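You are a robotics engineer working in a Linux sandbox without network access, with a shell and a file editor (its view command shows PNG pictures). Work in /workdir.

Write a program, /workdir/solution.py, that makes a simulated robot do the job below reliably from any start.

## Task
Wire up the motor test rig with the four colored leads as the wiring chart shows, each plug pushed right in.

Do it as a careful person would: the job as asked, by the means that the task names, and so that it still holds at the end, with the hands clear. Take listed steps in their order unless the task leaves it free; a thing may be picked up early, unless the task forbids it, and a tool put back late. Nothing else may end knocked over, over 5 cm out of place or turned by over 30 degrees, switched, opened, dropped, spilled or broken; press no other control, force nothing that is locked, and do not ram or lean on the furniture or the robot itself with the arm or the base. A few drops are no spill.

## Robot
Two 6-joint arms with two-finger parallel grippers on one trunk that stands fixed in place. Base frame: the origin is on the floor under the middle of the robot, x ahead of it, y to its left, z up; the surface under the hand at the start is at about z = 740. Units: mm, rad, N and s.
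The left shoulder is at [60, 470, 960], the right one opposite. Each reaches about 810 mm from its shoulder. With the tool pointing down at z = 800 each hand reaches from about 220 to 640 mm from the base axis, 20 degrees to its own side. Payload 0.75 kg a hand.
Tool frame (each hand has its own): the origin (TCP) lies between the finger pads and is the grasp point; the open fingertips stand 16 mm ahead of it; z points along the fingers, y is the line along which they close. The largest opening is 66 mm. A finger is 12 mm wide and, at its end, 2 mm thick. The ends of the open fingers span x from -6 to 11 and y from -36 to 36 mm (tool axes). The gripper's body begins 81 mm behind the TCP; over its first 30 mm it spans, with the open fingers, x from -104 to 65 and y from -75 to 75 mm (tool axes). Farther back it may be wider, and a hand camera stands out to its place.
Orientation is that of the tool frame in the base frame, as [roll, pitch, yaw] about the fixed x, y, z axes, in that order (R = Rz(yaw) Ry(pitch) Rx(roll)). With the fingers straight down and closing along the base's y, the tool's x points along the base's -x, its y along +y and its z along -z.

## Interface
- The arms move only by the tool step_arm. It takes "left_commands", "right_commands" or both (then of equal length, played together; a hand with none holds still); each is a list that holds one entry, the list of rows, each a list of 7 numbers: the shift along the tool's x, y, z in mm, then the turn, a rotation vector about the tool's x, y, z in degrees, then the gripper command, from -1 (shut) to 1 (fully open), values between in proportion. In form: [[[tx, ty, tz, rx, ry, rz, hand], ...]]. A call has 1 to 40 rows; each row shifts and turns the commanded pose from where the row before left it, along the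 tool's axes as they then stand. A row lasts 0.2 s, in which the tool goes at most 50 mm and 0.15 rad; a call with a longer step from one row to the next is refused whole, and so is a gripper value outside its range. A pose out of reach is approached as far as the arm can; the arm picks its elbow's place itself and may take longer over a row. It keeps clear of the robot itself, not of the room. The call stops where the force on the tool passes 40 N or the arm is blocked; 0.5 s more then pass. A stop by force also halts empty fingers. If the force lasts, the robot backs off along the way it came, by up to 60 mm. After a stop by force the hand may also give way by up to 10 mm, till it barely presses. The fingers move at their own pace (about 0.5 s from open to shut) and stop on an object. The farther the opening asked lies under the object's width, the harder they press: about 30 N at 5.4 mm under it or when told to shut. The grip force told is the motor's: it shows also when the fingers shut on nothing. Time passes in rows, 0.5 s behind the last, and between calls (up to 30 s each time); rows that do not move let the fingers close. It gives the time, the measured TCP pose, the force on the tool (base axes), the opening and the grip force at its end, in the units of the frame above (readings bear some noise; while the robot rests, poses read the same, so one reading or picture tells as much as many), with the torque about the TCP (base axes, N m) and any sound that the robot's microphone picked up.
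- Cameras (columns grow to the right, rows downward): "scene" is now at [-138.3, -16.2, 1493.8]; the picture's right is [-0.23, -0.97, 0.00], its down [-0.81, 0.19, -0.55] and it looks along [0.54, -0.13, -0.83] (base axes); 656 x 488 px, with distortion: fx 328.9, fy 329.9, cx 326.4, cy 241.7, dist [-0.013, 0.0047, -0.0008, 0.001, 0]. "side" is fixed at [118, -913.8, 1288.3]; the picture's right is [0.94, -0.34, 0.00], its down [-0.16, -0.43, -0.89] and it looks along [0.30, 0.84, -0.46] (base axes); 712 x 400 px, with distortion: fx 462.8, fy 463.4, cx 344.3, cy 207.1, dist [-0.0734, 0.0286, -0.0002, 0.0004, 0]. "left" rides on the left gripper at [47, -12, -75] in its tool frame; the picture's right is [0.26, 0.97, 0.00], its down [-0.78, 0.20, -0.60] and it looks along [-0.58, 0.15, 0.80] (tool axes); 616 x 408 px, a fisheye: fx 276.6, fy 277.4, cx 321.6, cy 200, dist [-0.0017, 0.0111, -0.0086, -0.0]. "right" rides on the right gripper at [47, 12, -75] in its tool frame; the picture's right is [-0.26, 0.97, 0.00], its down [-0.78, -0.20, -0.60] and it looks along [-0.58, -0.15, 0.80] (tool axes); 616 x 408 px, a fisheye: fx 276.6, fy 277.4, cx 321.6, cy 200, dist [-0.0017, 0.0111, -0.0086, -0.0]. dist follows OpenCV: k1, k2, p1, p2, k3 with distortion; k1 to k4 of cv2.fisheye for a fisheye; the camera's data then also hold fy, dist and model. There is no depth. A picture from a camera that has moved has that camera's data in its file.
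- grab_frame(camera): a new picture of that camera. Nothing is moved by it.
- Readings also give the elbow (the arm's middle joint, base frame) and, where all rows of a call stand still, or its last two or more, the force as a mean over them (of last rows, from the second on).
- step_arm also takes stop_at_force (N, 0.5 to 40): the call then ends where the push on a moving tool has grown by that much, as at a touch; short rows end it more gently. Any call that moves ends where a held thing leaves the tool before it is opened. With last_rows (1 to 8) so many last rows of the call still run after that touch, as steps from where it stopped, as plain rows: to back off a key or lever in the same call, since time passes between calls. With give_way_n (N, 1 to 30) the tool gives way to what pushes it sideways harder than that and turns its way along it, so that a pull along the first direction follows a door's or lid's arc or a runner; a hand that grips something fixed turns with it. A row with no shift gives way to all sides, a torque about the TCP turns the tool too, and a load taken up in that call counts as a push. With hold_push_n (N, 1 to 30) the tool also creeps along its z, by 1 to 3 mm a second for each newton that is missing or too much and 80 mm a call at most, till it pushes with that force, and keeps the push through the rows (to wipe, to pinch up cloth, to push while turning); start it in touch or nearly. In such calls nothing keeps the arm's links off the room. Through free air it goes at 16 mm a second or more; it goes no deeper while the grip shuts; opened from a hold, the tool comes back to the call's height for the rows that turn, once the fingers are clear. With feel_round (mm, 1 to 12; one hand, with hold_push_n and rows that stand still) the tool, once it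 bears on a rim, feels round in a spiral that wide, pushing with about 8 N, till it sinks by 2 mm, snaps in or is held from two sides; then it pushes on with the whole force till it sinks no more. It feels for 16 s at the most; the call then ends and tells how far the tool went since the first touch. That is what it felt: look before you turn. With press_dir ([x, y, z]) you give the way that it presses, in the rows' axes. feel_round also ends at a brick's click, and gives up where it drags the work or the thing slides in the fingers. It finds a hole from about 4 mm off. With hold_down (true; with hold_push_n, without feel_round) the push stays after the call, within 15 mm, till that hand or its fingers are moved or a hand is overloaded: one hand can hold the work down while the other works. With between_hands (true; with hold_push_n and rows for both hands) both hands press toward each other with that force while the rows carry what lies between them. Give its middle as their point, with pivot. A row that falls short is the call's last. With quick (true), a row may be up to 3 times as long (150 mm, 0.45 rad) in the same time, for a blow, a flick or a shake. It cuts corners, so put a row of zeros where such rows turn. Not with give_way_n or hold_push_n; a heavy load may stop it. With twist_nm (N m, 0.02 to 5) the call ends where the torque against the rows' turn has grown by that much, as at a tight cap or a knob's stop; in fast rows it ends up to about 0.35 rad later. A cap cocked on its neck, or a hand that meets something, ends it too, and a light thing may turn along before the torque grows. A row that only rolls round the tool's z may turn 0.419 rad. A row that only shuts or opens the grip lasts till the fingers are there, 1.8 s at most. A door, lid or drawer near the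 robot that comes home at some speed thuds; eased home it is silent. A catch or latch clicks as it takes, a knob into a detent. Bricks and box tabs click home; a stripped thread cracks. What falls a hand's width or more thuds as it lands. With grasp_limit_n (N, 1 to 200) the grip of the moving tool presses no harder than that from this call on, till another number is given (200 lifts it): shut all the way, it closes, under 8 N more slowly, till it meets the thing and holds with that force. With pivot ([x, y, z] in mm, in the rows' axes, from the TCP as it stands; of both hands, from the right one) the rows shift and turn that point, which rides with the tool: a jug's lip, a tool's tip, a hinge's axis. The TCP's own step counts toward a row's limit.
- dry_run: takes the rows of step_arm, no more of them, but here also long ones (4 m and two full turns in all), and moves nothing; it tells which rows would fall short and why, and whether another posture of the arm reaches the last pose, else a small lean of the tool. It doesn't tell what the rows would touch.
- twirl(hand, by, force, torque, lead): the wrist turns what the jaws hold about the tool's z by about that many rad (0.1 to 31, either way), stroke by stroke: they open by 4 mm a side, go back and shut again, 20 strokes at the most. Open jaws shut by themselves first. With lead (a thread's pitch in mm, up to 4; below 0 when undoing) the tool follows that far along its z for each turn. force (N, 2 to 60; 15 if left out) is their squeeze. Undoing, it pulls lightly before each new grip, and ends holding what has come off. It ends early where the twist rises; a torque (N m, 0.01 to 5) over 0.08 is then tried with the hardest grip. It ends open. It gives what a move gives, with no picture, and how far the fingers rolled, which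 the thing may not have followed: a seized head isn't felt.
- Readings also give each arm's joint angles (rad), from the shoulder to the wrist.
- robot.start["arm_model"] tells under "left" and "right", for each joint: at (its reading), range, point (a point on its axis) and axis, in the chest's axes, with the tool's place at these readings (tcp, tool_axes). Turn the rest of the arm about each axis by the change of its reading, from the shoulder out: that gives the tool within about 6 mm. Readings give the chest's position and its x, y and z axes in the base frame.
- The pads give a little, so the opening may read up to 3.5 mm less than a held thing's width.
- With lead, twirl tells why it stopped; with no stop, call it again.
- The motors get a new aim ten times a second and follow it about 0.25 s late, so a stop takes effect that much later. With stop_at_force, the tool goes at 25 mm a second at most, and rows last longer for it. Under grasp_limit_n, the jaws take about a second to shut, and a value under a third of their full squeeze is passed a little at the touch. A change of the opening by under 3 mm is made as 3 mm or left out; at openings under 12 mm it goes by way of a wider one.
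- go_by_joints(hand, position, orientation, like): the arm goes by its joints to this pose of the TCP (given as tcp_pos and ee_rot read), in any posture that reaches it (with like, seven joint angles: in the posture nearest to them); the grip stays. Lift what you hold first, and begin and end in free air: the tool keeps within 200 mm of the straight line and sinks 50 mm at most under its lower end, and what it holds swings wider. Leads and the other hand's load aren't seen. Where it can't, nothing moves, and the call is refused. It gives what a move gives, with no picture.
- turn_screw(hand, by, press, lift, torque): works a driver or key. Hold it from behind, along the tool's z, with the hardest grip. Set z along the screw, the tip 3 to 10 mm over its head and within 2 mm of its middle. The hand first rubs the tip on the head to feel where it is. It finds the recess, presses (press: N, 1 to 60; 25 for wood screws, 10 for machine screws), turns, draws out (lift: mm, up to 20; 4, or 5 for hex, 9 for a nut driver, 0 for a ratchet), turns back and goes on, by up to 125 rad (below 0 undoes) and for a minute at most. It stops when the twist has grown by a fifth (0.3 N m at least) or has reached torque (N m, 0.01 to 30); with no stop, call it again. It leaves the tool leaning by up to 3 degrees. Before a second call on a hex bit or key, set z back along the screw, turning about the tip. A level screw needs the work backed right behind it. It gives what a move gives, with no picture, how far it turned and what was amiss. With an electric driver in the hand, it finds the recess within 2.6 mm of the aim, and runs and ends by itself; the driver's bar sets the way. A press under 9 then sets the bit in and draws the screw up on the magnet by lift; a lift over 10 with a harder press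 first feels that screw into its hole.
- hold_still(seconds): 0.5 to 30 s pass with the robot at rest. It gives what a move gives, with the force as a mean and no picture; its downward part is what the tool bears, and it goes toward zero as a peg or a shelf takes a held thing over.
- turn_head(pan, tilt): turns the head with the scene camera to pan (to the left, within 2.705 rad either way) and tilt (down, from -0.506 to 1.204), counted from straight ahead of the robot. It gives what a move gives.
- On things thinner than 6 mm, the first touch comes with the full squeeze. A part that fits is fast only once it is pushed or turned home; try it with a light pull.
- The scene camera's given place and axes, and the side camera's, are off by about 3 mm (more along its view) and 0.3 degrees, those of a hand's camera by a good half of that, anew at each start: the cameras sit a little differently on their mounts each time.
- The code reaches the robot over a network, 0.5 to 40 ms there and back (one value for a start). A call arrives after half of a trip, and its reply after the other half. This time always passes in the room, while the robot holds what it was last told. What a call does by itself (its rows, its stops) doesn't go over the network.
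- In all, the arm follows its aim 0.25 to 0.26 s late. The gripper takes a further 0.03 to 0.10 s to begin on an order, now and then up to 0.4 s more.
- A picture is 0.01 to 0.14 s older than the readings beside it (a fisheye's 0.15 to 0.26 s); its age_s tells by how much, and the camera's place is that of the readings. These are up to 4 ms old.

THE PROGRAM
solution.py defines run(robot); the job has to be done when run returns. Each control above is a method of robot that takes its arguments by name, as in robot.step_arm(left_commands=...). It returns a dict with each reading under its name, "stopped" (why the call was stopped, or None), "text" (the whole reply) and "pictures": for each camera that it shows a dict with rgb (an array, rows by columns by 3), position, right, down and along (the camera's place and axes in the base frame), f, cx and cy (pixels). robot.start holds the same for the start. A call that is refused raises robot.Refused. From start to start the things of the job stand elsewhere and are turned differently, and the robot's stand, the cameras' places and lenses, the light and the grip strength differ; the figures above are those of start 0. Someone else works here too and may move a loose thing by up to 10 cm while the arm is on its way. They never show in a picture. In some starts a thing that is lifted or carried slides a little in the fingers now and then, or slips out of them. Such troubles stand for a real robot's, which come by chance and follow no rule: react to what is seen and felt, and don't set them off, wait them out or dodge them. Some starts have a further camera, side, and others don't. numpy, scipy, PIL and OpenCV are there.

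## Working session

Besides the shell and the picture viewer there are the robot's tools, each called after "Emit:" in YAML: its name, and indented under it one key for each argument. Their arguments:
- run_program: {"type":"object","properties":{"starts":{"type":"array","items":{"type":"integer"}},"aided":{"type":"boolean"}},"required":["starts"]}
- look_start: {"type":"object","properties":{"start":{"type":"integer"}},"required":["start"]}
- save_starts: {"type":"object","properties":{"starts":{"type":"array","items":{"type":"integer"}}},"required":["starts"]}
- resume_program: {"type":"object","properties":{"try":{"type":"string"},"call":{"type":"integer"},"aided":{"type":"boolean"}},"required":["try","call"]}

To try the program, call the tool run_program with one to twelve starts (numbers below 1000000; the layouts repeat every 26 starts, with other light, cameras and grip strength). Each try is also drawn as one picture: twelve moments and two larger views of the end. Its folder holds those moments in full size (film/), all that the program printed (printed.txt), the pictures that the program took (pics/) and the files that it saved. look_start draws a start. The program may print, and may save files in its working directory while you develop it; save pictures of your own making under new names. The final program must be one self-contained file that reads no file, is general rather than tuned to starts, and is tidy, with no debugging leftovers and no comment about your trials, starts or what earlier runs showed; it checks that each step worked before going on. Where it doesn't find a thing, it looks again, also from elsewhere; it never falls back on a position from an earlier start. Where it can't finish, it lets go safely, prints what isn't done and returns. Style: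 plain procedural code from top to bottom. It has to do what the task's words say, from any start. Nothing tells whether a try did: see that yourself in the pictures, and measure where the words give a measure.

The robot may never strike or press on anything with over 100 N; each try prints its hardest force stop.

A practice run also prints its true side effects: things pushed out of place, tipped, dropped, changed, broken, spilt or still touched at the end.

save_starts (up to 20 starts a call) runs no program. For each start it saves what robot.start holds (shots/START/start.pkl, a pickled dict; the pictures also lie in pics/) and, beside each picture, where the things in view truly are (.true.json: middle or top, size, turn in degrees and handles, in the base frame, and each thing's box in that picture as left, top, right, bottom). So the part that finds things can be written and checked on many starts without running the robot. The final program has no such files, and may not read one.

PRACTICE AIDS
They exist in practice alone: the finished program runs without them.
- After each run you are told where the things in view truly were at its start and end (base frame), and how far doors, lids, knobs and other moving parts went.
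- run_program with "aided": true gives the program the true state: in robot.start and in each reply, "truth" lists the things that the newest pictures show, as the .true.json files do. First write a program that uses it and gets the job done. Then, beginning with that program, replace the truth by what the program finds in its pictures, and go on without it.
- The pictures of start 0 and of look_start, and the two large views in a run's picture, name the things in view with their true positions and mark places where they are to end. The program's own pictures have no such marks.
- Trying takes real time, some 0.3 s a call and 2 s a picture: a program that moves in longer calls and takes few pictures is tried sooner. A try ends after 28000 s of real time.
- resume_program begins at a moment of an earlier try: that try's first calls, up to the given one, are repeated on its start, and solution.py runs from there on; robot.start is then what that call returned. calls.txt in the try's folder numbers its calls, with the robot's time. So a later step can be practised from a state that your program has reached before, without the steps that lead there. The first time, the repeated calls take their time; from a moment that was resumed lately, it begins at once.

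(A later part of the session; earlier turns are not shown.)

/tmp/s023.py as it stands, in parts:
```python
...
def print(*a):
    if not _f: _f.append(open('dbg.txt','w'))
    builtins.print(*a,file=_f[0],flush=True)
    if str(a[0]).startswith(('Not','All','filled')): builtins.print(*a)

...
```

```bash
cd /workdir; cat > /tmp/unused.py <<'E'
import ast,sys,collections,builtins
src=open('/workdir/solution.py').read()
t=ast.parse(src)
loads=collections.Counter(); attrs=collections.Counter()
for n in ast.walk(t):
    if isinstance(n,ast.Name) and isinstance(n.ctx,ast.Load): loads[n.id]+=1
    if isinstance(n,ast.Attribute) and isinstance(n.ctx,ast.Load): attrs[n.attr]+=1
top=set()
for n in t.body:
    if isinstance(n,(ast.FunctionDef,ast.ClassDef)): names=[n.name]
    elif isinstance(n,ast.Assign): names=[x.id for tt in n.targets for x in ast.walk(tt) if isinstance(x,ast.Name)]
    elif isinstance(n,(ast.Import,ast.ImportFrom)): names=[(a.asname or a.name).split('.')[0] for a in n.names]
    else: names=[]
    for x in names:
        top.add(x)
        if not loads[x]: print('unused top',x)
for f in ast.walk(t):
    if isinstance(f,ast.FunctionDef):
        st={x.id for x in ast.walk(f) if isinstance(x,ast.Name) and isinstance(x.ctx,ast.Store)}|{a.arg for a in f.args.args}
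        ld={x.id for x in ast.walk(f) if isinstance(x,ast.Name) and isinstance(x.ctx,ast.Load)}
        u=[x for x in st-ld if x!='_']
        if u: print(f.name,'unused',u)
for f in t.body:
    if isinstance(f,ast.FunctionDef):
        st={x.id for x in ast.walk(f) if isinstance(x,ast.Name) and isinstance(x.ctx,ast.Store)}|{a.arg for g in ast.walk(f) if isinstance(g,(ast.FunctionDef,ast.Lambda)) for a in g.args.args+g.args.kwonlyargs+([g.args.vararg] if g.args.vararg else [])+([g.args.kwarg] if g.args.kwarg else [])}|{g.name for g in ast.walk(f) if isinstance(g,(ast.FunctionDef,ast.ExceptHandler))}
        ld={x.id for x in ast.walk(f) if isinstance(x,ast.Name) and isinstance(x.ctx,ast.Load)}
        u=[x for x in ld-st-top if not hasattr(builtins,x)]
        if u: print(f.name,'undefined',u)
sa={n.attr for n in ast.walk(t) if isinstance(n,ast.Attribute) and isinstance(n.ctx,ast.Store)}
print('attrs stored never read',[a for a in sa if not attrs[a]])
print('longest',max(len(l) for l in src.splitlines()), sum(len(l)>130 for l in src.splitlines()))
E
python /tmp/unused.py; grep -n 'print(' solution.py; sed -n 1,80p solution.py; tail -120 solution.py
```

```text
unused top run
attrs stored never read []
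longest 126 0
1801:        print('The robot refused a move:', refusal)
1808:        print('All eight plugs are home.')
1810:        print('Not done: the rig or its chart was not found.')
1813:        print('Not done:', ', '.join(left) or 'the last check of the plugs')
"""Wires up the motor test rig as its wiring chart shows.

The head camera reads the chart and finds the three boxes and the loose plugs. Each plug is
taken by the hand that reaches it, or laid down for the other hand, aimed at its socket with
the hand's camera and pushed straight in till it snaps. Units: mm, rad and N.
"""
import functools
import itertools
from collections import Counter
from types import SimpleNamespace

import cv2
import numpy as np
from scipy.ndimage import gaussian_filter1d
from scipy.optimize import linear_sum_assignment
from scipy.sparse.csgraph import dijkstra
from scipy.spatial import cKDTree
from scipy.spatial.transform import Rotation

TABLE = 740.0
UP = np.array([0, 0, 1.0])
HANDS = {'left': 1, 'right': -1}
OTHER = {'left': 'right', 'right': 'left'}

MAT = np.array([0.85, 1, 0.84])   # the mat's red, green and blue in white light
# Weights of red, green and blue under which a thing is brighter than what surrounds it.
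BRIGHT = np.array([0.3, 0.5, 0.2])
PALE = np.array([0, 0.5, 0.5])
TINT = {'red': np.array([0.7, -0.7, 0]), 'blue': np.array([-0.6, 0, 0.6]),
        'yellow': np.array([0.6, 0, -0.6]), 'black': -BRIGHT}
# By what shares a thin cable changes the mat's red, green and blue.
SHADE = {'red': np.array([0.05, -0.32, -0.34]), 'blue': np.array([-0.43, -0.34, -0.09]),
         'yellow': np.array([0.24, 0.04, -0.18]), 'black': np.array([-0.45, -0.42, -0.45])}
# What shares of the paper's red, green and blue the chart's wires take, and where they stand in their row.
INK = {'red': (0.39, 0.73, 0.77), 'blue': (0.7, 0.65, 0.47), 'yellow': (0.18, 0.29, 0.58), 'black': (0.8, 0.8, 0.84)}
TERMINALS = np.array([0, 0.093, 0.337, 0.433, 0.555, 0.652, 0.905, 1])

# A box's frame lies at the foot of the middle of its face: x into the box, y left, z up.
# The sockets are listed from left to right, as on the chart: y, radius and tint of the disc.
BOXES = {
    'supply': dict(half=65, foot=-0.5, top=108.8, height=112,
                   sockets={'-': (22, 9.9, -BRIGHT), '+': (-22, 9.45, TINT['red'])}),
    'controller': dict(half=100, foot=1.0, top=82.2, height=98,
                       sockets={'IN+': (72, 9.45, TINT['red']), 'IN-': (28, 9.9, -BRIGHT),
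                                'OUT A': (-28, 9.3, BRIGHT), 'OUT B': (-72, 9.3, BRIGHT)}),
    'motor': dict(half=65, foot=2.6, top=70.6, height=132,
                  sockets={'M1': (22, 9.4, PALE), 'M2': (-22, 9.4, PALE)}),
}
BOX_DEPTH = 130
SOCKET_HEIGHT = 40.0
SOCKETS = [(box, label) for box in BOXES for label in BOXES[box]['sockets']]

# A plug's frame lies in the middle of its square body, with x along the pin.
PLUG_HALF = 5.5
PLUG_FRONT = 15.0
PIN = 18.0
PIN_TIP = np.array([33.3, 0, -1.1])   # where the tip is in a held plug as the hand's camera measures it
LEAD = 305.0     # from plug to plug
SLACK = 280.0    # from the table under a plug that is in to the other plug
SURE = 0.8       # the score from which a shape in the overview is taken to be a plug
# The roll and pitch that its cable can give a loose plug.
LEANS = ((0, 0), (0.55, 0.05), (-0.55, 0.05), (0, 0.3), (0.55, 0.3), (-0.55, 0.3))
# Shapes seen from above, as pairs of patches: a weight, the rear and front, the near and far side.
PLUG_SHAPE = ((1, -14, 14, -9, 5.5), (-0.5, -22, 20, 9, 13), (-0.4, 19, 30, -9, 6),
              (0.3, -36, -17, -9, 2.5), (-0.2, -40, -22, 5, 9))
CABLE_SHAPE = ((1, -13, 13, -9, 2), (-1, -16, 16, 5, 10))

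# The edges of a finger that its hand's camera sees, from the pad: two ends and the outward direction.
FINGER_EDGES = np.array([[(9.55, 4.15, 11.6), (14.55, 14.85, -13.1), (1, 1, 0)],
                         [(6.7, 0, 16.1), (0.3, -0.1, 15.95), (0, -1, 0)],
                         [(-2.9, 0.45, 10.4), (-14.45, 3.65, -21.4), (0, -1, 0)]])

JOINT_STIFFNESS = np.array([148, 230, 350, 65, 200, 10.0])   # N m per rad
# By how much each joint's command leads it once it moves backward or forward, with the arm drawn in.
JOINT_LEAD = np.array([[-3, 7.5, -6.5, -2, -5, -2], [3, 18.5, 6.5, 2, 1, 2]]) * 1e-3
LEAD_SPREAD = np.array([1.5, 7, 3, 2, 2, 2]) * 1e-3
TRUNK = (170, 875)   # how far forward and up the robot's own body reaches
HEEL = np.array([9, 0, 16.0])   # the edge of the fingertips that is lowest when they tilt forward
OPEN = 26.0      # opening of the fingers around a plug
HELD = 10.0      # opening read with a plug between the fingers
def inspect(bot, rig, socket):
    """Looks closely at a socket that is in doubt; a plug in it that isn't seen to be home is put in afresh."""
    rig.doubts.remove(socket)
    rig.inspections[socket] += 1
    job, gap, share = look_at_plug(bot, rig, socket)
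    if gap == np.inf:
        rig.doubts.append(socket)
    # Before its black disc, a black plug can't be seen to be home.
    elif share < 0.6 or gap > 2.5 or job.colour == 'black':
        rig.filled.remove(socket)
        seen = share > 0.35 and gap < 11
        if take_again(bot, job, gap if seen else 5):
            left_in = plug_in(bot, rig, job) if pull_out(bot, job) else seat_plug(bot, rig, job)
        else:   # fingers that shut on nothing show that the socket is empty
            left_in = seen and bot.reply[job.hand + '_opening'] > 3
        release(bot, rig, job, left_in)


# ---------------------------------------------------------------- the job

def move_a_plug(bot, rig, colour, plugs):
    """Puts one of a lead's plugs into a socket, or lays it where that can be done from; True if it worked."""
    sockets = free_sockets(rig, colour)
    way, farthest = max((np.linalg.norm(plug.p - socket_pose(rig, s)[0]), s) for plug in plugs for s in sockets)
    # A lead from afar goes to its farthest socket first, which draws its other end along.
    from_afar = len(sockets) == 2 and way > LEAD + 35
    move = approach(bot, rig, colour, plugs, [farthest] if from_afar else sockets)
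    if not move:
        return False
    held = take(bot, rig, colour, move)
    if not held:
        rig.mishaps.append((colour, move.mapped_at))
        if bot.arms[move.hand].grip < -0.9:
            let_go(bot, move.hand)
        return False
    if move.lay_at:
        rig.relays[colour] += 1
        return lay_down(bot, rig, move.hand, *grasp_pose(move.lay_at, move.tilt, move.backward))
    job = make_job(bot, colour, move.socket, move.hand, move.tilt, move.roll, held)
    left_in = (not from_afar or draw_along(bot, rig, move)) and plug_in(bot, rig, job)
    rig.relays[colour] = rig.tugs[colour] = 0
    return release(bot, rig, job, left_in)


def advance_a_lead(bot, rig):
    """Takes the next step with one of the leads that aren't connected yet."""
    loose = {colour: loose_plugs(rig, colour) for colour in rig.wiring if free_sockets(rig, colour)}
    job, rig.missed = rig.missed, None
    if job and rig.inspections[job.socket] < 2:
        # A plug that didn't go home and isn't back on the table may be stuck in the socket.
        if sum(plug.score > SURE for plug in loose[job.colour]) < len(free_sockets(rig, job.colour)):
            rig.filled.append(job.socket)
            rig.doubts.append(job.socket)
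            return
    colour = rig.in_the_way if rig.in_the_way in loose else choose_lead(rig, loose)
    rig.in_the_way, filled = None, len(rig.filled)
    if any(may_take(rig, colour, plug) for plug in loose[colour]):
        worked = changed = move_a_plug(bot, rig, colour, loose[colour])
    elif not loose[colour] and rig.searches % 2 == 0:
        rig.searches += 1
        return
    else:
        worked = tug(bot, rig, colour, loose[colour])
        rig.tugs[colour] += 1
        rig.searches += rig.searches % 2
        changed = worked or rig.tugs[colour] % 3 == 0
    rig.failures[colour] += not worked
    stirred = list(TINT) if len(rig.filled) > filled else [colour] * changed
    rig.in_vain = [mark for mark in rig.in_vain if mark[0] not in stirred]
    rig.mishaps = [mark for mark in rig.mishaps if mark[0] not in stirred]


def wire_up(bot, rig):
    """Works till every plug is in and has been heard or seen to be home; True if it got there."""
    for _ in range(80):
        view = survey(bot, rig)
        rig.wiring = rig.wiring or (view and read_chart(view, rig))
        due = [socket for socket in rig.doubts if rig.inspections[socket] < 4]
        if not (view and rig.wiring):
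            rig.searches += 1
        elif due:
            inspect(bot, rig, due[0])
        elif len(rig.filled) < len(SOCKETS):
            advance_a_lead(bot, rig)
        elif rig.doubts:
            return False
        elif bot.pops:   # some plug has come loose since it snapped
            rig.doubts, bot.pops = list(SOCKETS), 0
        else:
            rig.doubts = [socket for socket in SOCKETS if stands_out(*look_at_plug(bot, rig, socket)[1:])]
            if not (rig.doubts or bot.pops):
                return True
    return False


def run(robot):
    bot = SimpleNamespace(robot=robot, reply=robot.start, pan=None, snaps=0, pops=0,
                          arms={hand: make_arm(robot.start, hand) for hand in HANDS})
    for hand, arm in bot.arms.items():
        arm.command = measured(bot, hand)
        arm.camera = camera_mount(bot, hand, robot.start['pictures'][hand])
    rig = SimpleNamespace(boxes={}, at_first={}, seen={}, map=None, holds={}, wiring=None, filled=[], doubts=[],
                          searches=0, in_the_way=None, missed=None, in_vain=[], mishaps=[], relays=Counter(),
                          tugs=Counter(), failures=Counter(), inspections=Counter())
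    try:
        done = wire_up(bot, rig)
    except robot.Refused as refusal:
        print('The robot refused a move:', refusal)
        done = False
    for hand in HANDS:
        if holds_plug(bot, hand):
            let_go(bot, hand)
        park(bot, rig, hand)
    if done:
        print('All eight plugs are home.')
    elif not rig.wiring:
        print('Not done: the rig or its chart was not found.')
    else:
        left = [' '.join(s) for s in SOCKETS if s not in rig.filled or s in rig.doubts]
        print('Not done:', ', '.join(left) or 'the last check of the plugs')
```

Emit:
run_program:
  starts: [300,301,302,303,304,305,306,307,308,309,310,311]
  aided: false

```text
start 300: the program ran to its end; ended at 939 s after 682 calls; force stops 0; side effects: none; picture: runs/051_start300/film.png
truly, at the start (base frame, mm): red lead middle [309.0, 55.0, 743.0]; red plug middle [420.0, 92.0, 745.0], turned -94.0 degrees; red plug middle [414.0, 3.0, 745.0], turned -94.0 degrees; black lead middle [383.0, -300.0, 743.0]; black plug middle [478.0, -231.0, 745.0], turned -77.0 degrees; black plug middle [499.0, -319.0, 745.0], turned -77.0 degrees; yellow lead middle [315.0, 192.0, 743.0]; yellow plug middle [418.0, 249.0, 745.0], turned -84.0 degrees; yellow plug middle [428.0, 160.0, 745.0], turned -84.0 degrees; blue lead middle [303.0, -108.0, 743.0]; blue plug middle [396.0, -37.0, 745.0], turned -75.0 degrees; blue plug middle [419.0, -124.0, 745.0], turned -75.0 degrees; speed controller middle [572.0, 2.0, 789.0], turned -89.0 degrees; bench supply middle [601.0, 195.0, 796.0], turned -101.0 degrees; motor stand middle [598.0, -197.0, 806.0], turned -90.0 degrees; distance sensor middle [468.0, 475.0, 763.0], turned -90.0 degrees
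truly, at the end (base frame, mm): red lead middle [409.0, 146.0, 759.0]; red plug middle [527.0, 187.0, 780.0], turned -101.0 degrees; red plug middle [494.0, 72.0, 780.0], turned -89.0 degrees; black lead middle [426.0, 147.0, 767.0]; black plug middle [494.0, 28.0, 780.0], turned 96.0 degrees; black plug middle [535.0, 230.0, 780.0], turned 79.0 degrees; yellow lead middle [414.0, -135.0, 766.0]; yellow plug middle [520.0, -219.0, 780.0], turned 90.0 degrees; yellow plug middle [495.0, -28.0, 780.0], turned -72.0 degrees; blue lead middle [404.0, -127.0, 759.0]; blue plug middle [496.0, -71.0, 780.0], turned -89.0 degrees; blue plug middle [521.0, -175.0, 780.0], turned -90.0 degrees; rover controller middle [339.0, 503.0, 749.0], turned -98.0 degrees; distance sensor middle [468.0, 475.0, 763.0], turned -90.0 degrees; gear motor middle [338.0, 598.0, 751.0], turned -175.0 degrees; lithium cell middle [474.0, 532.0, 755.0], turned -90.0 degrees
All eight plugs are home.

start 301: the program ran to its end; ended at 1189 s after 854 calls; force stops 0; side effects: none; picture: runs/051_start301/film.png
truly, at the start (base frame, mm): red lead middle [284.0, 59.0, 743.0]; red plug middle [390.0, 108.0, 745.0], turned -88.0 degrees; red plug middle [394.0, 18.0, 745.0], turned -88.0 degrees; black lead middle [299.0, -341.0, 743.0]; black plug middle [372.0, -249.0, 745.0], turned -61.0 degrees; black plug middle [415.0, -328.0, 745.0], turned -61.0 degrees; yellow lead middle [339.0, 348.0, 743.0]; yellow plug middle [456.0, 352.0, 745.0], turned -111.0 degrees; yellow plug middle [425.0, 268.0, 745.0], turned -111.0 degrees; blue lead middle [311.0, -82.0, 743.0]; blue plug middle [413.0, -25.0, 745.0], turned -84.0 degrees; blue plug middle [423.0, -114.0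, 745.0], turned -84.0 degrees; motor stand middle [578.0, -207.0, 806.0], turned -92.0 degrees; speed controller middle [580.0, -9.0, 789.0], turned -99.0 degrees; bench supply middle [570.0, 208.0, 796.0], turned -94.0 degrees
truly, at the end (base frame, mm): red lead middle [407.0, 122.0, 760.0]; red plug middle [497.0, 191.0, 780.0], turned -94.0 degrees; red plug middle [522.0, 54.0, 780.0], turned -89.0 degrees; black lead middle [423.0, 126.0, 767.0]; black plug middle [501.0, 234.0, 780.0], turned -94.0 degrees; black plug middle [523.0, 10.0, 780.0], turned -79.0 degrees; yellow lead middle [417.0, -142.0, 765.0]; yellow plug middle [523.0, -46.0, 780.0], turned 34.0 degrees; yellow plug middle [502.0, -226.0, 780.0], turned -92.0 degrees; blue lead middle [409.0, -131.0, 760.0]; blue plug middle [524.0, -90.0, 780.0], turned -89.0 degrees; blue plug middle [504.0, -182.0, 780.0], turned -92.0 degrees; rover controller middle [289.0, 503.0, 749.0], turned -98.0 degrees; distance sensor middle [418.0, 475.0, 763.0], turned -90.0 degrees; red thumb nut middle [434.0, -608.0, 837.0], turned -90.0 degrees; lithium cell middle [424.0, 532.0, 755.0], turned -90.0 degrees
truly, parts that move: motor pinion turns from 0 (shut) to 360 (open) degrees: 0 at the start, 0 to 0 on the way, 0 at the end
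All eight plugs are home.

start 302: the program ran to its end; ended at 943 s after 689 calls; force stops 0; side effects: none; picture: runs/051_start302/film.png
truly, at the start (base frame, mm): red lead middle [352.0, 105.0, 743.0]; red plug middle [469.0, 120.0, 745.0], turned -105.0 degrees; red plug middle [445.0, 33.0, 745.0], turned -105.0 degrees; black lead middle [318.0, -153.0, 743.0]; black plug middle [407.0, -77.0, 745.0], turned -72.0 degrees; black plug middle [435.0, -162.0, 745.0], turned -72.0 degrees; yellow lead middle [314.0, 225.0, 743.0]; yellow plug middle [396.0, 309.0, 745.0], turned -67.0 degrees; yellow plug middle [431.0, 226.0, 745.0], turned -67.0 degrees; blue lead middle [340.0, -92.0, 744.0]; blue plug middle [442.0, -34.0, 745.0], turned -83.0 degrees; blue plug middle [453.0, -124.0, 745.0], turned -83.0 degrees; bench supply middle [606.0, 221.0, 796.0], turned -79.0 degrees; speed controller middle [588.0, -3.0, 789.0], turned -92.0 degrees; motor stand middle [617.0, -223.0, 806.0], turned -108.0 degrees; distance sensor middle [468.0, 475.0, 763.0], turned -90.0 degrees
truly, at the end (base frame, mm): red lead middle [422.0, 134.0, 761.0]; red plug middle [540.0, 191.0, 780.0], turned -81.0 degrees; red plug middle [513.0, 72.0, 780.0], turned -92.0 degrees; black lead middle [426.0, 134.0, 767.0]; black plug middle [511.0, 28.0, 780.0], turned 88.0 degrees; black plug middle [533.0, 234.0, 780.0], turned 99.0 degrees; yellow lead middle [429.0, -126.0, 763.0]; yellow plug middle [536.0, -221.0, 780.0], turned 73.0 degrees; yellow plug middle [510.0, -28.0, 780.0], turned -180.0 degrees; blue lead middle [425.0, -123.0, 765.0]; blue plug middle [509.0, -72.0, 780.0], turned -92.0 degrees; blue plug middle [550.0, -180.0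, 780.0], turned -107.0 degrees; rover controller middle [339.0, 503.0, 749.0], turned -98.0 degrees; distance sensor middle [468.0, 475.0, 763.0], turned -90.0 degrees; gear motor middle [338.0, 598.0, 751.0], turned -175.0 degrees; lithium cell middle [474.0, 532.0, 755.0], turned -90.0 degrees
truly, parts that move: motor pinion turns from 0 (shut) to 360 (open) degrees: 0 at the start, 0 to 0 on the way, 0 at the end
All eight plugs are home.

start 303: the program ran to its end; ended at 1040 s after 764 calls; force stops 0; side effects: none; picture: runs/051_start303/film.png
truly, at the start (base frame, mm): red lead middle [309.0, 68.0, 743.0]; red plug middle [427.0, 63.0, 745.0], turned -115.0 degrees; red plug middle [388.0, -19.0, 745.0], turned -115.0 degrees; black lead middle [313.0, -182.0, 744.0]; black plug middle [427.0, -118.0, 745.0], turned -75.0 degrees; black plug middle [412.0, -221.0, 745.0], turned -81.0 degrees; yellow lead middle [281.0, 186.0, 743.0]; yellow plug middle [365.0, 268.0, 745.0], turned -68.0 degrees; yellow plug middle [399.0, 185.0, 745.0], turned -68.0 degrees; blue lead middle [346.0, -102.0, 743.0]; blue plug middle [460.0, -86.0, 745.0], turned -102.0 degrees; blue plug middle [441.0, -174.0, 745.0], turned -106.0 degrees; bench supply middle [566.0, 141.0, 796.0], turned -88.0 degrees; motor stand middle [557.0, -250.0, 806.0], turned -91.0 degrees; speed controller middle [577.0, -57.0, 789.0], turned -89.0 degrees; distance sensor middle [418.0, 425.0, 763.0], turned -90.0 degrees
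truly, at the end (base frame, mm): red lead middle [392.0, 62.0, 761.0]; red plug middle [494.0, 118.0, 780.0], turned -89.0 degrees; red plug middle [501.0, 13.0, 780.0], turned -89.0 degrees; black lead middle [400.0, 63.0, 768.0]; black plug middle [502.0, -31.0, 780.0], turned 91.0 degrees; black plug middle [494.0, 162.0, 780.0], turned 91.0 degrees; yellow lead middle [395.0, -184.0, 768.0]; yellow plug middle [503.0, -87.0, 780.0], turned -48.0 degrees; yellow plug middle [481.0, -273.0, 780.0], turned -90.0 degrees; blue lead middle [391.0, -163.0, 761.0]; blue plug middle [503.0, -131.0, 780.0], turned -89.0 degrees; blue plug middle [480.0, -229.0, 780.0], turned -90.0 degrees; rover controller middle [289.0, 453.0, 749.0], turned -98.0 degrees; distance sensor middle [418.0, 425.0, 763.0], turned -90.0 degrees; gear motor middle [288.0, 548.0, 751.0], turned -175.0 degrees; lithium cell middle [424.0, 482.0, 755.0], turned -90.0 degrees
truly, parts that move: motor pinion turns from 0 (shut) to 360 (open) degrees: 0 at the start, 0 to 0 on the way, 0 at the end
All eight plugs are home.

start 304: the program ran to its end; ended at 1135 s after 841 calls; force stops 0; side effects: none; picture: runs/051_start304/film.png
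truly, at the start (base frame, mm): red lead middle [272.0, 150.0, 744.0]; red plug middle [385.0, 167.0, 745.0], turned -102.0 degrees; red plug middle [372.0, 95.0, 745.0], turned -99.0 degrees; black lead middle [308.0, -201.0, 743.0]; black plug middle [408.0, -139.0, 745.0], turned -81.0 degrees; black plug middle [422.0, -228.0, 745.0], turned -81.0 degrees; yellow lead middle [313.0, 167.0, 743.0]; yellow plug middle [413.0, 229.0, 745.0], turned -82.0 degrees; yellow plug middle [427.0, 140.0, 745.0], turned -81.0 degrees; blue lead middle [307.0, -7.0, 743.0]; blue plug middle [424.0, 7.0, 745.0], turned -106.0 degrees; blue plug middle [399.0, -80.0, 745.0], turned -106.0 degrees; motor stand middle [554.0, -155.0, 806.0], turned -94.0 degrees; speed controller middle [559.0, 54.0, 789.0], turned -83.0 degrees; bench supply middle [557.0, 284.0, 796.0], turned -56.0 degrees
truly, at the end (base frame, mm): red lead middle [401.0, 164.0, 764.0]; red plug middle [510.0, 226.0, 780.0], turned -56.0 degrees; red plug middle [497.0, 134.0, 780.0], turned -90.0 degrees; black lead middle [395.0, 165.0, 761.0]; black plug middle [497.0, 90.0, 780.0], turned 90.0 degrees; black plug middle [486.0, 262.0, 780.0], turned 124.0 degrees; yellow lead middle [396.0, -73.0, 764.0]; yellow plug middle [497.0, 34.0, 780.0], turned -95.0 degrees; yellow plug middle [479.0, -175.0, 780.0], turned -93.0 degrees; blue lead middle [385.0, -66.0, 759.0]; blue plug middle [496.0, -10.0, 780.0], turned -90.0 degrees; blue plug middle [481.0, -131.0, 780.0], turned -93.0 degrees; distance sensor middle [418.0, 525.0, 763.0], turned -90.0 degrees; rover controller middle [289.0, 553.0, 749.0], turned -98.0 degrees; motor pinion middle [434.0, -588.0, 781.0], turned to 0.0 degrees (shut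 0.0, open 360.0); lithium cell middle [424.0, 582.0, 755.0], turned -90.0 degrees
truly, parts that move: motor pinion turns from 0 (shut) to 360 (open) degrees: 0 at the start, 0 to 0 on the way, 0 at the end
All eight plugs are home.

start 305: the program ran to its end; ended at 852 s after 622 calls; force stops 0; side effects: none; picture: runs/051_start305/film.png
truly, at the start (base frame, mm): red lead middle [341.0, 180.0, 743.0]; red plug middle [446.0, 233.0, 745.0], turned -86.0 degrees; red plug middle [452.0, 143.0, 745.0], turned -86.0 degrees; black lead middle [264.0, -73.0, 743.0]; black plug middle [350.0, 7.0, 745.0], turned -69.0 degrees; black plug middle [381.0, -77.0, 746.0], turned -71.0 degrees; yellow lead middle [360.0, 333.0, 743.0]; yellow plug middle [475.0, 359.0, 745.0], turned -100.0 degrees; yellow plug middle [459.0, 271.0, 745.0], turned -100.0 degrees; blue lead middle [374.0, -116.0, 743.0]; blue plug middle [429.0, -12.0, 745.0], turned -51.0 degrees; blue plug middle [486.0, -82.0, 745.0], turned -51.0 degrees; motor stand middle [614.0, -114.0, 806.0], turned -94.0 degrees; speed controller middle [599.0, 102.0, 789.0], turned -90.0 degrees; bench supply middle [610.0, 304.0, 796.0], turned -100.0 degrees
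truly, at the end (base frame, mm): red lead middle [431.0, 248.0, 761.0]; red plug middle [537.0, 291.0, 780.0], turned -99.0 degrees; red plug middle [531.0, 181.0, 780.0], turned -93.0 degrees; black lead middle [442.0, 248.0, 767.0]; black plug middle [543.0, 335.0, 780.0], turned -99.0 degrees; black plug middle [529.0, 137.0, 780.0], turned -93.0 degrees; yellow lead middle [439.0, -29.0, 768.0]; yellow plug middle [526.0, 81.0, 780.0], turned -92.0 degrees; yellow plug middle [539.0, -137.0, 780.0], turned -92.0 degrees; blue lead middle [432.0, -24.0, 761.0]; blue plug middle [524.0, 37.0, 780.0], turned -93.0 degrees; blue plug middle [540.0, -93.0, 780.0], turned -92.0 degrees; red thumb nut middle [484.0, -508.0, 837.0], turned -90.0 degrees; rover controller middle [339.0, 603.0, 749.0], turned -98.0 degrees; motor pinion middle [484.0, -538.0, 781.0], turned to 0.0 degrees (shut 0.0, open 360.0); bridge bar middle [484.0, -610.0, 826.0], turned -90.0 degrees
truly, parts that move: motor pinion turns from 0 (shut) to 360 (open) degrees: 0 at the start, 0 to 0 on the way, 0 at the end
All eight plugs are home.

start 306: the program ran to its end; ended at 893 s after 648 calls; force stops 0; side effects: none; picture: runs/051_start306/film.png
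truly, at the start (base frame, mm): red lead middle [247.0, 17.0, 744.0]; red plug middle [364.0, 12.0, 745.0], turned -116.0 degrees; red plug middle [326.0, -70.0, 746.0], turned -115.0 degrees; black lead middle [252.0, -218.0, 743.0]; black plug middle [368.0, -200.0, 745.0], turned -104.0 degrees; black plug middle [347.0, -287.0, 745.0], turned -104.0 degrees; yellow lead middle [301.0, 191.0, 743.0]; yellow plug middle [403.0, 248.0, 745.0], turned -83.0 degrees; yellow plug middle [414.0, 159.0, 745.0], turned -83.0 degrees; blue lead middle [285.0, -77.0, 743.0]; blue plug middle [401.0, -54.0, 745.0], turned -101.0 degrees; blue plug middle [383.0, -142.0, 745.0], turned -101.0 degrees; bench supply middle [562.0, 214.0, 796.0], turned -84.0 degrees; speed controller middle [552.0, 8.0, 789.0], turned -91.0 degrees; motor stand middle [555.0, -201.0, 806.0], turned -89.0 degrees; distance sensor middle [418.0, 475.0, 763.0], turned -90.0 degrees
truly, at the end (base frame, mm): red lead middle [379.0, 140.0, 767.0]; red plug middle [493.0, 185.0, 780.0], turned -84.0 degrees; red plug middle [476.0, 82.0, 780.0], turned -60.0 degrees; black lead middle [385.0, 133.0, 760.0]; black plug middle [475.0, 38.0, 780.0], turned 89.0 degrees; black plug middle [488.0, 228.0, 780.0], turned 96.0 degrees; yellow lead middle [389.0, -133.0, 766.0]; yellow plug middle [480.0, -232.0, 780.0], turned 94.0 degrees; yellow plug middle [475.0, -19.0, 780.0], turned -102.0 degrees; blue lead middle [375.0, -127.0, 760.0]; blue plug middle [474.0, -62.0, 780.0], turned -91.0 degrees; blue plug middle [478.0, -188.0, 780.0], turned -86.0 degrees; rover controller middle [289.0, 503.0, 749.0], turned -98.0 degrees; distance sensor middle [418.0, 475.0, 763.0], turned -90.0 degrees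; lithium cell middle [424.0, 532.0, 755.0], turned -90.0 degrees; gear motor middle [288.0, 598.0, 751.0], turned -175.0 degrees
truly, parts that move: motor pinion turns from 0 (shut) to 360 (open) degrees: 0 at the start, 0 to 0 on the way, 0 at the end
All eight plugs are home.

start 307: the program ran to its end; ended at 970 s after 710 calls; force stops 0; side effects: none; picture: runs/051_start307/film.png
truly, at the start (base frame, mm): red lead middle [348.0, -7.0, 745.0]; red plug middle [440.0, 61.0, 745.0], turned -76.0 degrees; red plug middle [463.0, -26.0, 745.0], turned -76.0 degrees; black lead middle [316.0, -364.0, 743.0]; black plug middle [396.0, -279.0, 745.0], turned -65.0 degrees; black plug middle [433.0, -360.0, 745.0], turned -65.0 degrees; yellow lead middle [250.0, 90.0, 742.0]; yellow plug middle [363.0, 121.0, 745.0], turned -97.0 degrees; yellow plug middle [352.0, 32.0, 745.0], turned -97.0 degrees; blue lead middle [325.0, -168.0, 743.0]; blue plug middle [421.0, -100.0, 745.0], turned -77.0 degrees; blue plug middle [440.0, -188.0, 745.0], turned -77.0 degrees; bench supply middle [585.0, 158.0, 796.0], turned -74.0 degrees; speed controller middle [621.0, -60.0, 789.0], turned -87.0 degrees; distance sensor middle [468.0, 425.0, 763.0], turned -90.0 degrees; motor stand middle [585.0, -284.0, 806.0], turned -112.0 degrees
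truly, at the end (base frame, mm): red lead middle [430.0, 43.0, 761.0]; red plug middle [523.0, 118.0, 780.0], turned -75.0 degrees; red plug middle [542.0, 0.0, 780.0], turned -84.0 degrees; black lead middle [441.0, 51.0, 764.0]; black plug middle [511.0, 161.0, 780.0], turned -75.0 degrees; black plug middle [547.0, -44.0, 780.0], turned 98.0 degrees; yellow lead middle [430.0, -174.0, 762.0]; yellow plug middle [552.0, -100.0, 780.0], turned -84.0 degrees; yellow plug middle [506.0, -277.0, 780.0], turned -111.0 degrees; blue lead middle [437.0, -169.0, 762.0]; blue plug middle [557.0, -144.0, 780.0], turned -84.0 degrees; blue plug middle [521.0, -236.0, 780.0], turned -111.0 degrees; rover controller middle [339.0, 453.0, 749.0], turned -98.0 degrees; gear motor middle [338.0, 548.0, 751.0], turned -175.0 degrees; distance sensor middle [468.0, 425.0, 763.0], turned -90.0 degrees; lithium cell middle [474.0, 482.0, 755.0], turned -90.0 degrees
truly, parts that move: motor pinion turns from 0 (shut) to 360 (open) degrees: 0 at the start, 0 to 0 on the way, 0 at the end
All eight plugs are home.

start 308: the program ran to its end; ended at 958 s after 684 calls; force stops 0; side effects: none; picture: runs/051_start308/film.png
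truly, at the start (base frame, mm): red lead middle [283.0, 61.0, 743.0]; red plug middle [394.0, 98.0, 745.0], turned -94.0 degrees; red plug middle [388.0, 8.0, 745.0], turned -94.0 degrees; black lead middle [302.0, -264.0, 744.0]; black plug middle [416.0, -236.0, 746.0], turned -99.0 degrees; black plug middle [402.0, -326.0, 745.0], turned -99.0 degrees; yellow lead middle [291.0, 255.0, 743.0]; yellow plug middle [389.0, 321.0, 745.0], turned -78.0 degrees; yellow plug middle [407.0, 233.0, 745.0], turned -78.0 degrees; blue lead middle [344.0, -182.0, 743.0]; blue plug middle [428.0, -100.0, 745.0], turned -69.0 degrees; blue plug middle [461.0, -184.0, 745.0], turned -68.0 degrees; motor stand middle [583.0, -218.0, 806.0], turned -101.0 degrees; bench supply middle [537.0, 213.0, 796.0], turned -87.0 degrees; speed controller middle [549.0, 2.0, 789.0], turned -90.0 degrees; distance sensor middle [418.0, 475.0, 763.0], turned -90.0 degrees
truly, at the end (base frame, mm): red lead middle [366.0, 136.0, 761.0]; red plug middle [466.0, 196.0, 780.0], turned -90.0 degrees; red plug middle [474.0, 76.0, 780.0], turned -91.0 degrees; black lead middle [375.0, 137.0, 768.0]; black plug middle [473.0, 32.0, 780.0], turned 89.0 degrees; black plug middle [467.0, 240.0, 780.0], turned 90.0 degrees; yellow lead middle [401.0, -140.0, 765.0]; yellow plug middle [473.0, -24.0, 780.0], turned 61.0 degrees; yellow plug middle [508.0, -236.0, 780.0], turned -96.0 degrees; blue lead middle [390.0, -136.0, 760.0]; blue plug middle [471.0, -68.0, 780.0], turned -91.0 degrees; blue plug middle [512.0, -193.0, 780.0], turned -96.0 degrees; rover controller middle [289.0, 503.0, 749.0], turned -98.0 degrees; distance sensor middle [418.0, 475.0, 763.0], turned -90.0 degrees;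 lithium cell middle [424.0, 532.0, 755.0], turned -90.0 degrees; gear motor middle [288.0, 598.0, 751.0], turned -175.0 degrees
truly, parts that move: motor pinion turns from 0 (shut) to 360 (open) degrees: 0 at the start, 0 to 0 on the way, 0 at the end
All eight plugs are home.

start 309: the program ran to its end; ended at 970 s after 714 calls; force stops 0; side effects: none; picture: runs/051_start309/film.png
truly, at the start (base frame, mm): red lead middle [305.0, 143.0, 743.0]; red plug middle [417.0, 177.0, 745.0], turned -96.0 degrees; red plug middle [408.0, 88.0, 745.0], turned -96.0 degrees; black lead middle [330.0, -233.0, 743.0]; black plug middle [419.0, -157.0, 745.0], turned -72.0 degrees; black plug middle [447.0, -242.0, 745.0], turned -72.0 degrees; yellow lead middle [392.0, 392.0, 743.0]; yellow plug middle [509.0, 403.0, 745.0], turned -107.0 degrees; yellow plug middle [482.0, 317.0, 745.0], turned -107.0 degrees; blue lead middle [359.0, -12.0, 743.0]; blue plug middle [476.0, -3.0, 745.0], turned -108.0 degrees; blue plug middle [448.0, -88.0, 745.0], turned -108.0 degrees; bench supply middle [619.0, 244.0, 796.0], turned -94.0 degrees; speed controller middle [587.0, 50.0, 789.0], turned -90.0 degrees; motor stand middle [625.0, -148.0, 806.0], turned -96.0 degrees; distance sensor middle [468.0, 525.0, 763.0], turned -90.0 degrees
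truly, at the end (base frame, mm): red lead middle [427.0, 186.0, 759.0]; red plug middle [547.0, 226.0, 780.0], turned -94.0 degrees; red plug middle [515.0, 125.0, 780.0], turned -91.0 degrees; black lead middle [439.0, 193.0, 767.0]; black plug middle [513.0, 81.0, 780.0], turned 82.0 degrees; black plug middle [550.0, 270.0, 780.0], turned 86.0 degrees; yellow lead middle [435.0, -80.0, 764.0]; yellow plug middle [513.0, 25.0, 780.0], turned -88.0 degrees; yellow plug middle [546.0, -163.0, 780.0], turned -96.0 degrees; blue lead middle [428.0, -78.0, 760.0]; blue plug middle [512.0, -19.0, 780.0], turned -91.0 degrees; blue plug middle [550.0, -120.0, 780.0], turned -95.0 degrees; rover controller middle [339.0, 553.0, 749.0], turned -98.0 degrees; distance sensor middle [468.0, 525.0, 763.0], turned -90.0 degrees; gear motor middle [338.0, 648.0, 751.0], turned -175.0 degrees; lithium cell middle [474.0, 582.0, 755.0], turned -90.0 degrees
truly, parts that move: motor pinion turns from 0 (shut) to 360 (open) degrees: 0 at the start, 0 to 0 on the way, 0 at the end
All eight plugs are home.

start 310: the program ran to its end; ended at 940 s after 674 calls; force stops 0; side effects: none; picture: runs/051_start310/film.png
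truly, at the start (base frame, mm): red lead middle [343.0, 164.0, 743.0]; red plug middle [460.0, 166.0, 745.0], turned -112.0 degrees; red plug middle [427.0, 83.0, 745.0], turned -112.0 degrees; black lead middle [282.0, -188.0, 743.0]; black plug middle [374.0, -115.0, 745.0], turned -74.0 degrees; black plug middle [398.0, -202.0, 745.0], turned -74.0 degrees; yellow lead middle [249.0, 268.0, 742.0]; yellow plug middle [354.0, 319.0, 745.0], turned -87.0 degrees; yellow plug middle [359.0, 229.0, 745.0], turned -87.0 degrees; blue lead middle [294.0, -9.0, 743.0]; blue plug middle [404.0, 33.0, 745.0], turned -92.0 degrees; blue plug middle [401.0, -57.0, 745.0], turned -92.0 degrees; bench supply middle [582.0, 240.0, 796.0], turned -85.0 degrees; motor stand middle [608.0, -134.0, 806.0], turned -86.0 degrees; speed controller middle [599.0, 52.0, 789.0], turned -90.0 degrees; distance sensor middle [468.0, 525.0, 763.0], turned -90.0 degrees
truly, at the end (base frame, mm): red lead middle [416.0, 165.0, 761.0]; red plug middle [513.0, 213.0, 780.0], turned -85.0 degrees; red plug middle [530.0, 131.0, 780.0], turned -93.0 degrees; black lead middle [416.0, 169.0, 764.0]; black plug middle [508.0, 257.0, 780.0], turned -86.0 degrees; black plug middle [528.0, 87.0, 780.0], turned -93.0 degrees; yellow lead middle [436.0, -75.0, 767.0]; yellow plug middle [525.0, 31.0, 780.0], turned -92.0 degrees; yellow plug middle [535.0, -167.0, 780.0], turned -84.0 degrees; blue lead middle [423.0, -72.0, 761.0]; blue plug middle [522.0, -13.0, 780.0], turned -93.0 degrees; blue plug middle [531.0, -123.0, 780.0], turned -84.0 degrees; rover controller middle [339.0, 553.0, 749.0], turned -98.0 degrees; red thumb nut middle [484.0, -558.0, 837.0], turned -90.0 degrees;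 distance sensor middle [468.0, 525.0, 763.0], turned -90.0 degrees; gear motor middle [338.0, 648.0, 751.0], turned -175.0 degrees
truly, parts that move: motor pinion turns from 0 (shut) to 360 (open) degrees: 0 at the start, 0 to 0 on the way, 0 at the end
All eight plugs are home.

start 311: the program ran to its end; ended at 1860 s after 1364 calls; force stops 0; side effects: none; picture: runs/051_start311/film.png
truly, at the start (base frame, mm): red lead middle [297.0, 74.0, 743.0]; red plug middle [383.0, 155.0, 745.0], turned -69.0 degrees; red plug middle [415.0, 71.0, 745.0], turned -69.0 degrees; black lead middle [305.0, -197.0, 743.0]; black plug middle [422.0, -204.0, 745.0], turned -116.0 degrees; black plug middle [383.0, -285.0, 745.0], turned -116.0 degrees; yellow lead middle [270.0, 231.0, 743.0]; yellow plug middle [371.0, 290.0, 745.0], turned -82.0 degrees; yellow plug middle [383.0, 201.0, 745.0], turned -82.0 degrees; blue lead middle [264.0, -79.0, 743.0]; blue plug middle [351.0, 0.0, 745.0], turned -71.0 degrees; blue plug middle [381.0, -85.0, 745.0], turned -71.0 degrees; bench supply middle [544.0, 206.0, 796.0], turned -74.0 degrees; speed controller middle [556.0, -10.0, 789.0], turned -85.0 degrees; motor stand middle [536.0, -211.0, 806.0], turned -92.0 degrees; distance sensor middle [418.0, 475.0, 763.0], turned -90.0 degrees
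truly, at the end (base frame, mm): red lead middle [379.0, 118.0, 760.0]; red plug middle [497.0, 158.0, 780.0], turned -71.0 degrees; red plug middle [468.0, 86.0, 780.0], turned -95.0 degrees; black lead middle [386.0, 87.0, 779.0]; black plug middle [464.0, 42.0, 780.0], turned 85.0 degrees; black plug middle [482.0, 199.0, 780.0], turned 110.0 degrees; yellow lead middle [343.0, 20.0, 751.0]; yellow plug middle [459.0, -13.0, 780.0], turned -95.0 degrees; yellow plug middle [398.0, -61.0, 745.0], turned -124.0 degrees; blue lead middle [369.0, -3.0, 776.0]; blue plug middle [456.0, -57.0, 780.0], turned -95.0 degrees; blue plug middle [416.0, -87.0, 780.0], turned 31.0 degrees; rover controller middle [289.0, 503.0, 749.0], turned -98.0 degrees; distance sensor middle [418.0, 475.0, 763.0], turned -90.0 degrees; lithium cell middle [424.0, 532.0, 755.0], turned -90.0 degrees; gear motor middle [288.0, 598.0, 751.0], turned -175.0 degrees
truly, parts that move: motor pinion turns from 0 (shut) to 360 (open) degrees: 0 at the start, 0 to 0 on the way, 0 at the end
Not done: controller OUT B
```

View /workdir/runs/051_start311/film.png

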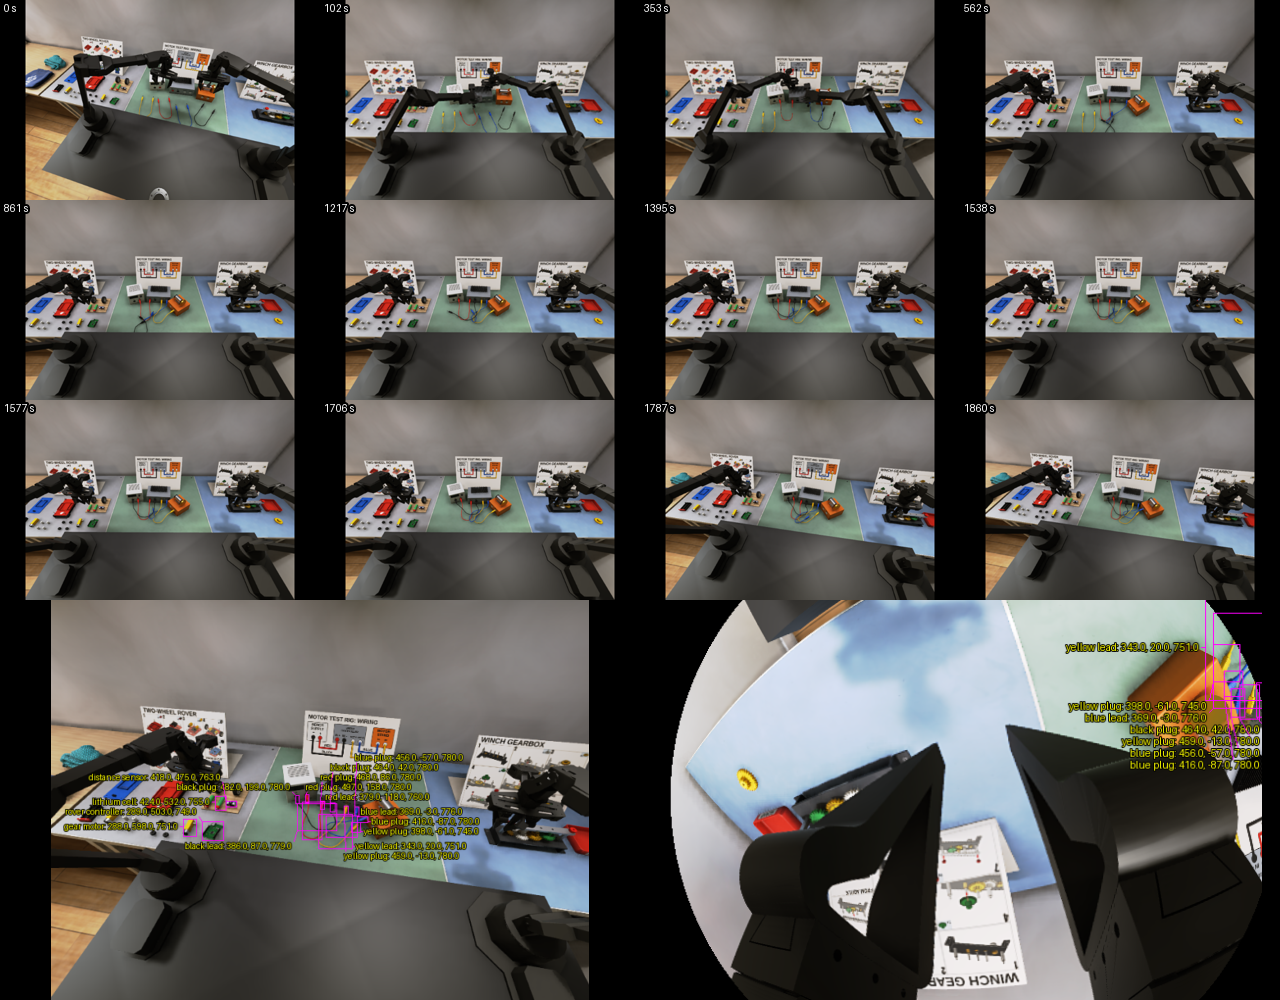

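```bash
cd /workdir; ls runs/051_start311 | head; ls runs/051_start311/pics | wc -l; ls runs/051_start311/film; head -5 runs/051_start311/calls.txt; cat sv.py | head -50
```

```text
calls.txt
film
film.png
pics
printed.txt
solution.py
422
00_0s.png
01_102s.png
02_353s.png
03_562s.png
04_861s.png
05_1217s.png
06_1395s.png
07_1538s.png
08_1577s.png
09_1706s.png
10_1787s.png
11_1860s.png
1 2.3 s step_arm
2 4.3 s step_arm
3 5.4 s turn_head
4 6.4 s hold_still
5 6.4 s grab_frame
"survey crops: python sv.py RUN S [first last]"
from lv import *
L=load(f'{sys.argv[1]}_start{sys.argv[2]}'); ims=[]
S=[(i,e) for i,e in enumerate(L) if e['tag'][0]=='survey']
if len(sys.argv)>3: S=[x for x in S if float(sys.argv[3])<=x[1]['reply']['t']<=float(sys.argv[4])]
y0=None
for i,e in S[:16]:
    v=view_of(e)
    if y0 is None: y0=box_from_above(v,'controller')[0][1]
    places,col,seen=top_view(v,np.arange(660,130,-1.6),np.arange(y0+390,y0-390,-1.6),745.5)
    im=np.ascontiguousarray(np.clip(col*min(2.2,190/np.percentile(col,85)),0,255).astype(np.uint8)); cv2.putText(im,f"{i} t{e['reply']['t']:.0f}",(3,14),0,.5,(255,255,0),1); ims.append(im)
mont(ims,'/workdir/v/a.png',4)
```

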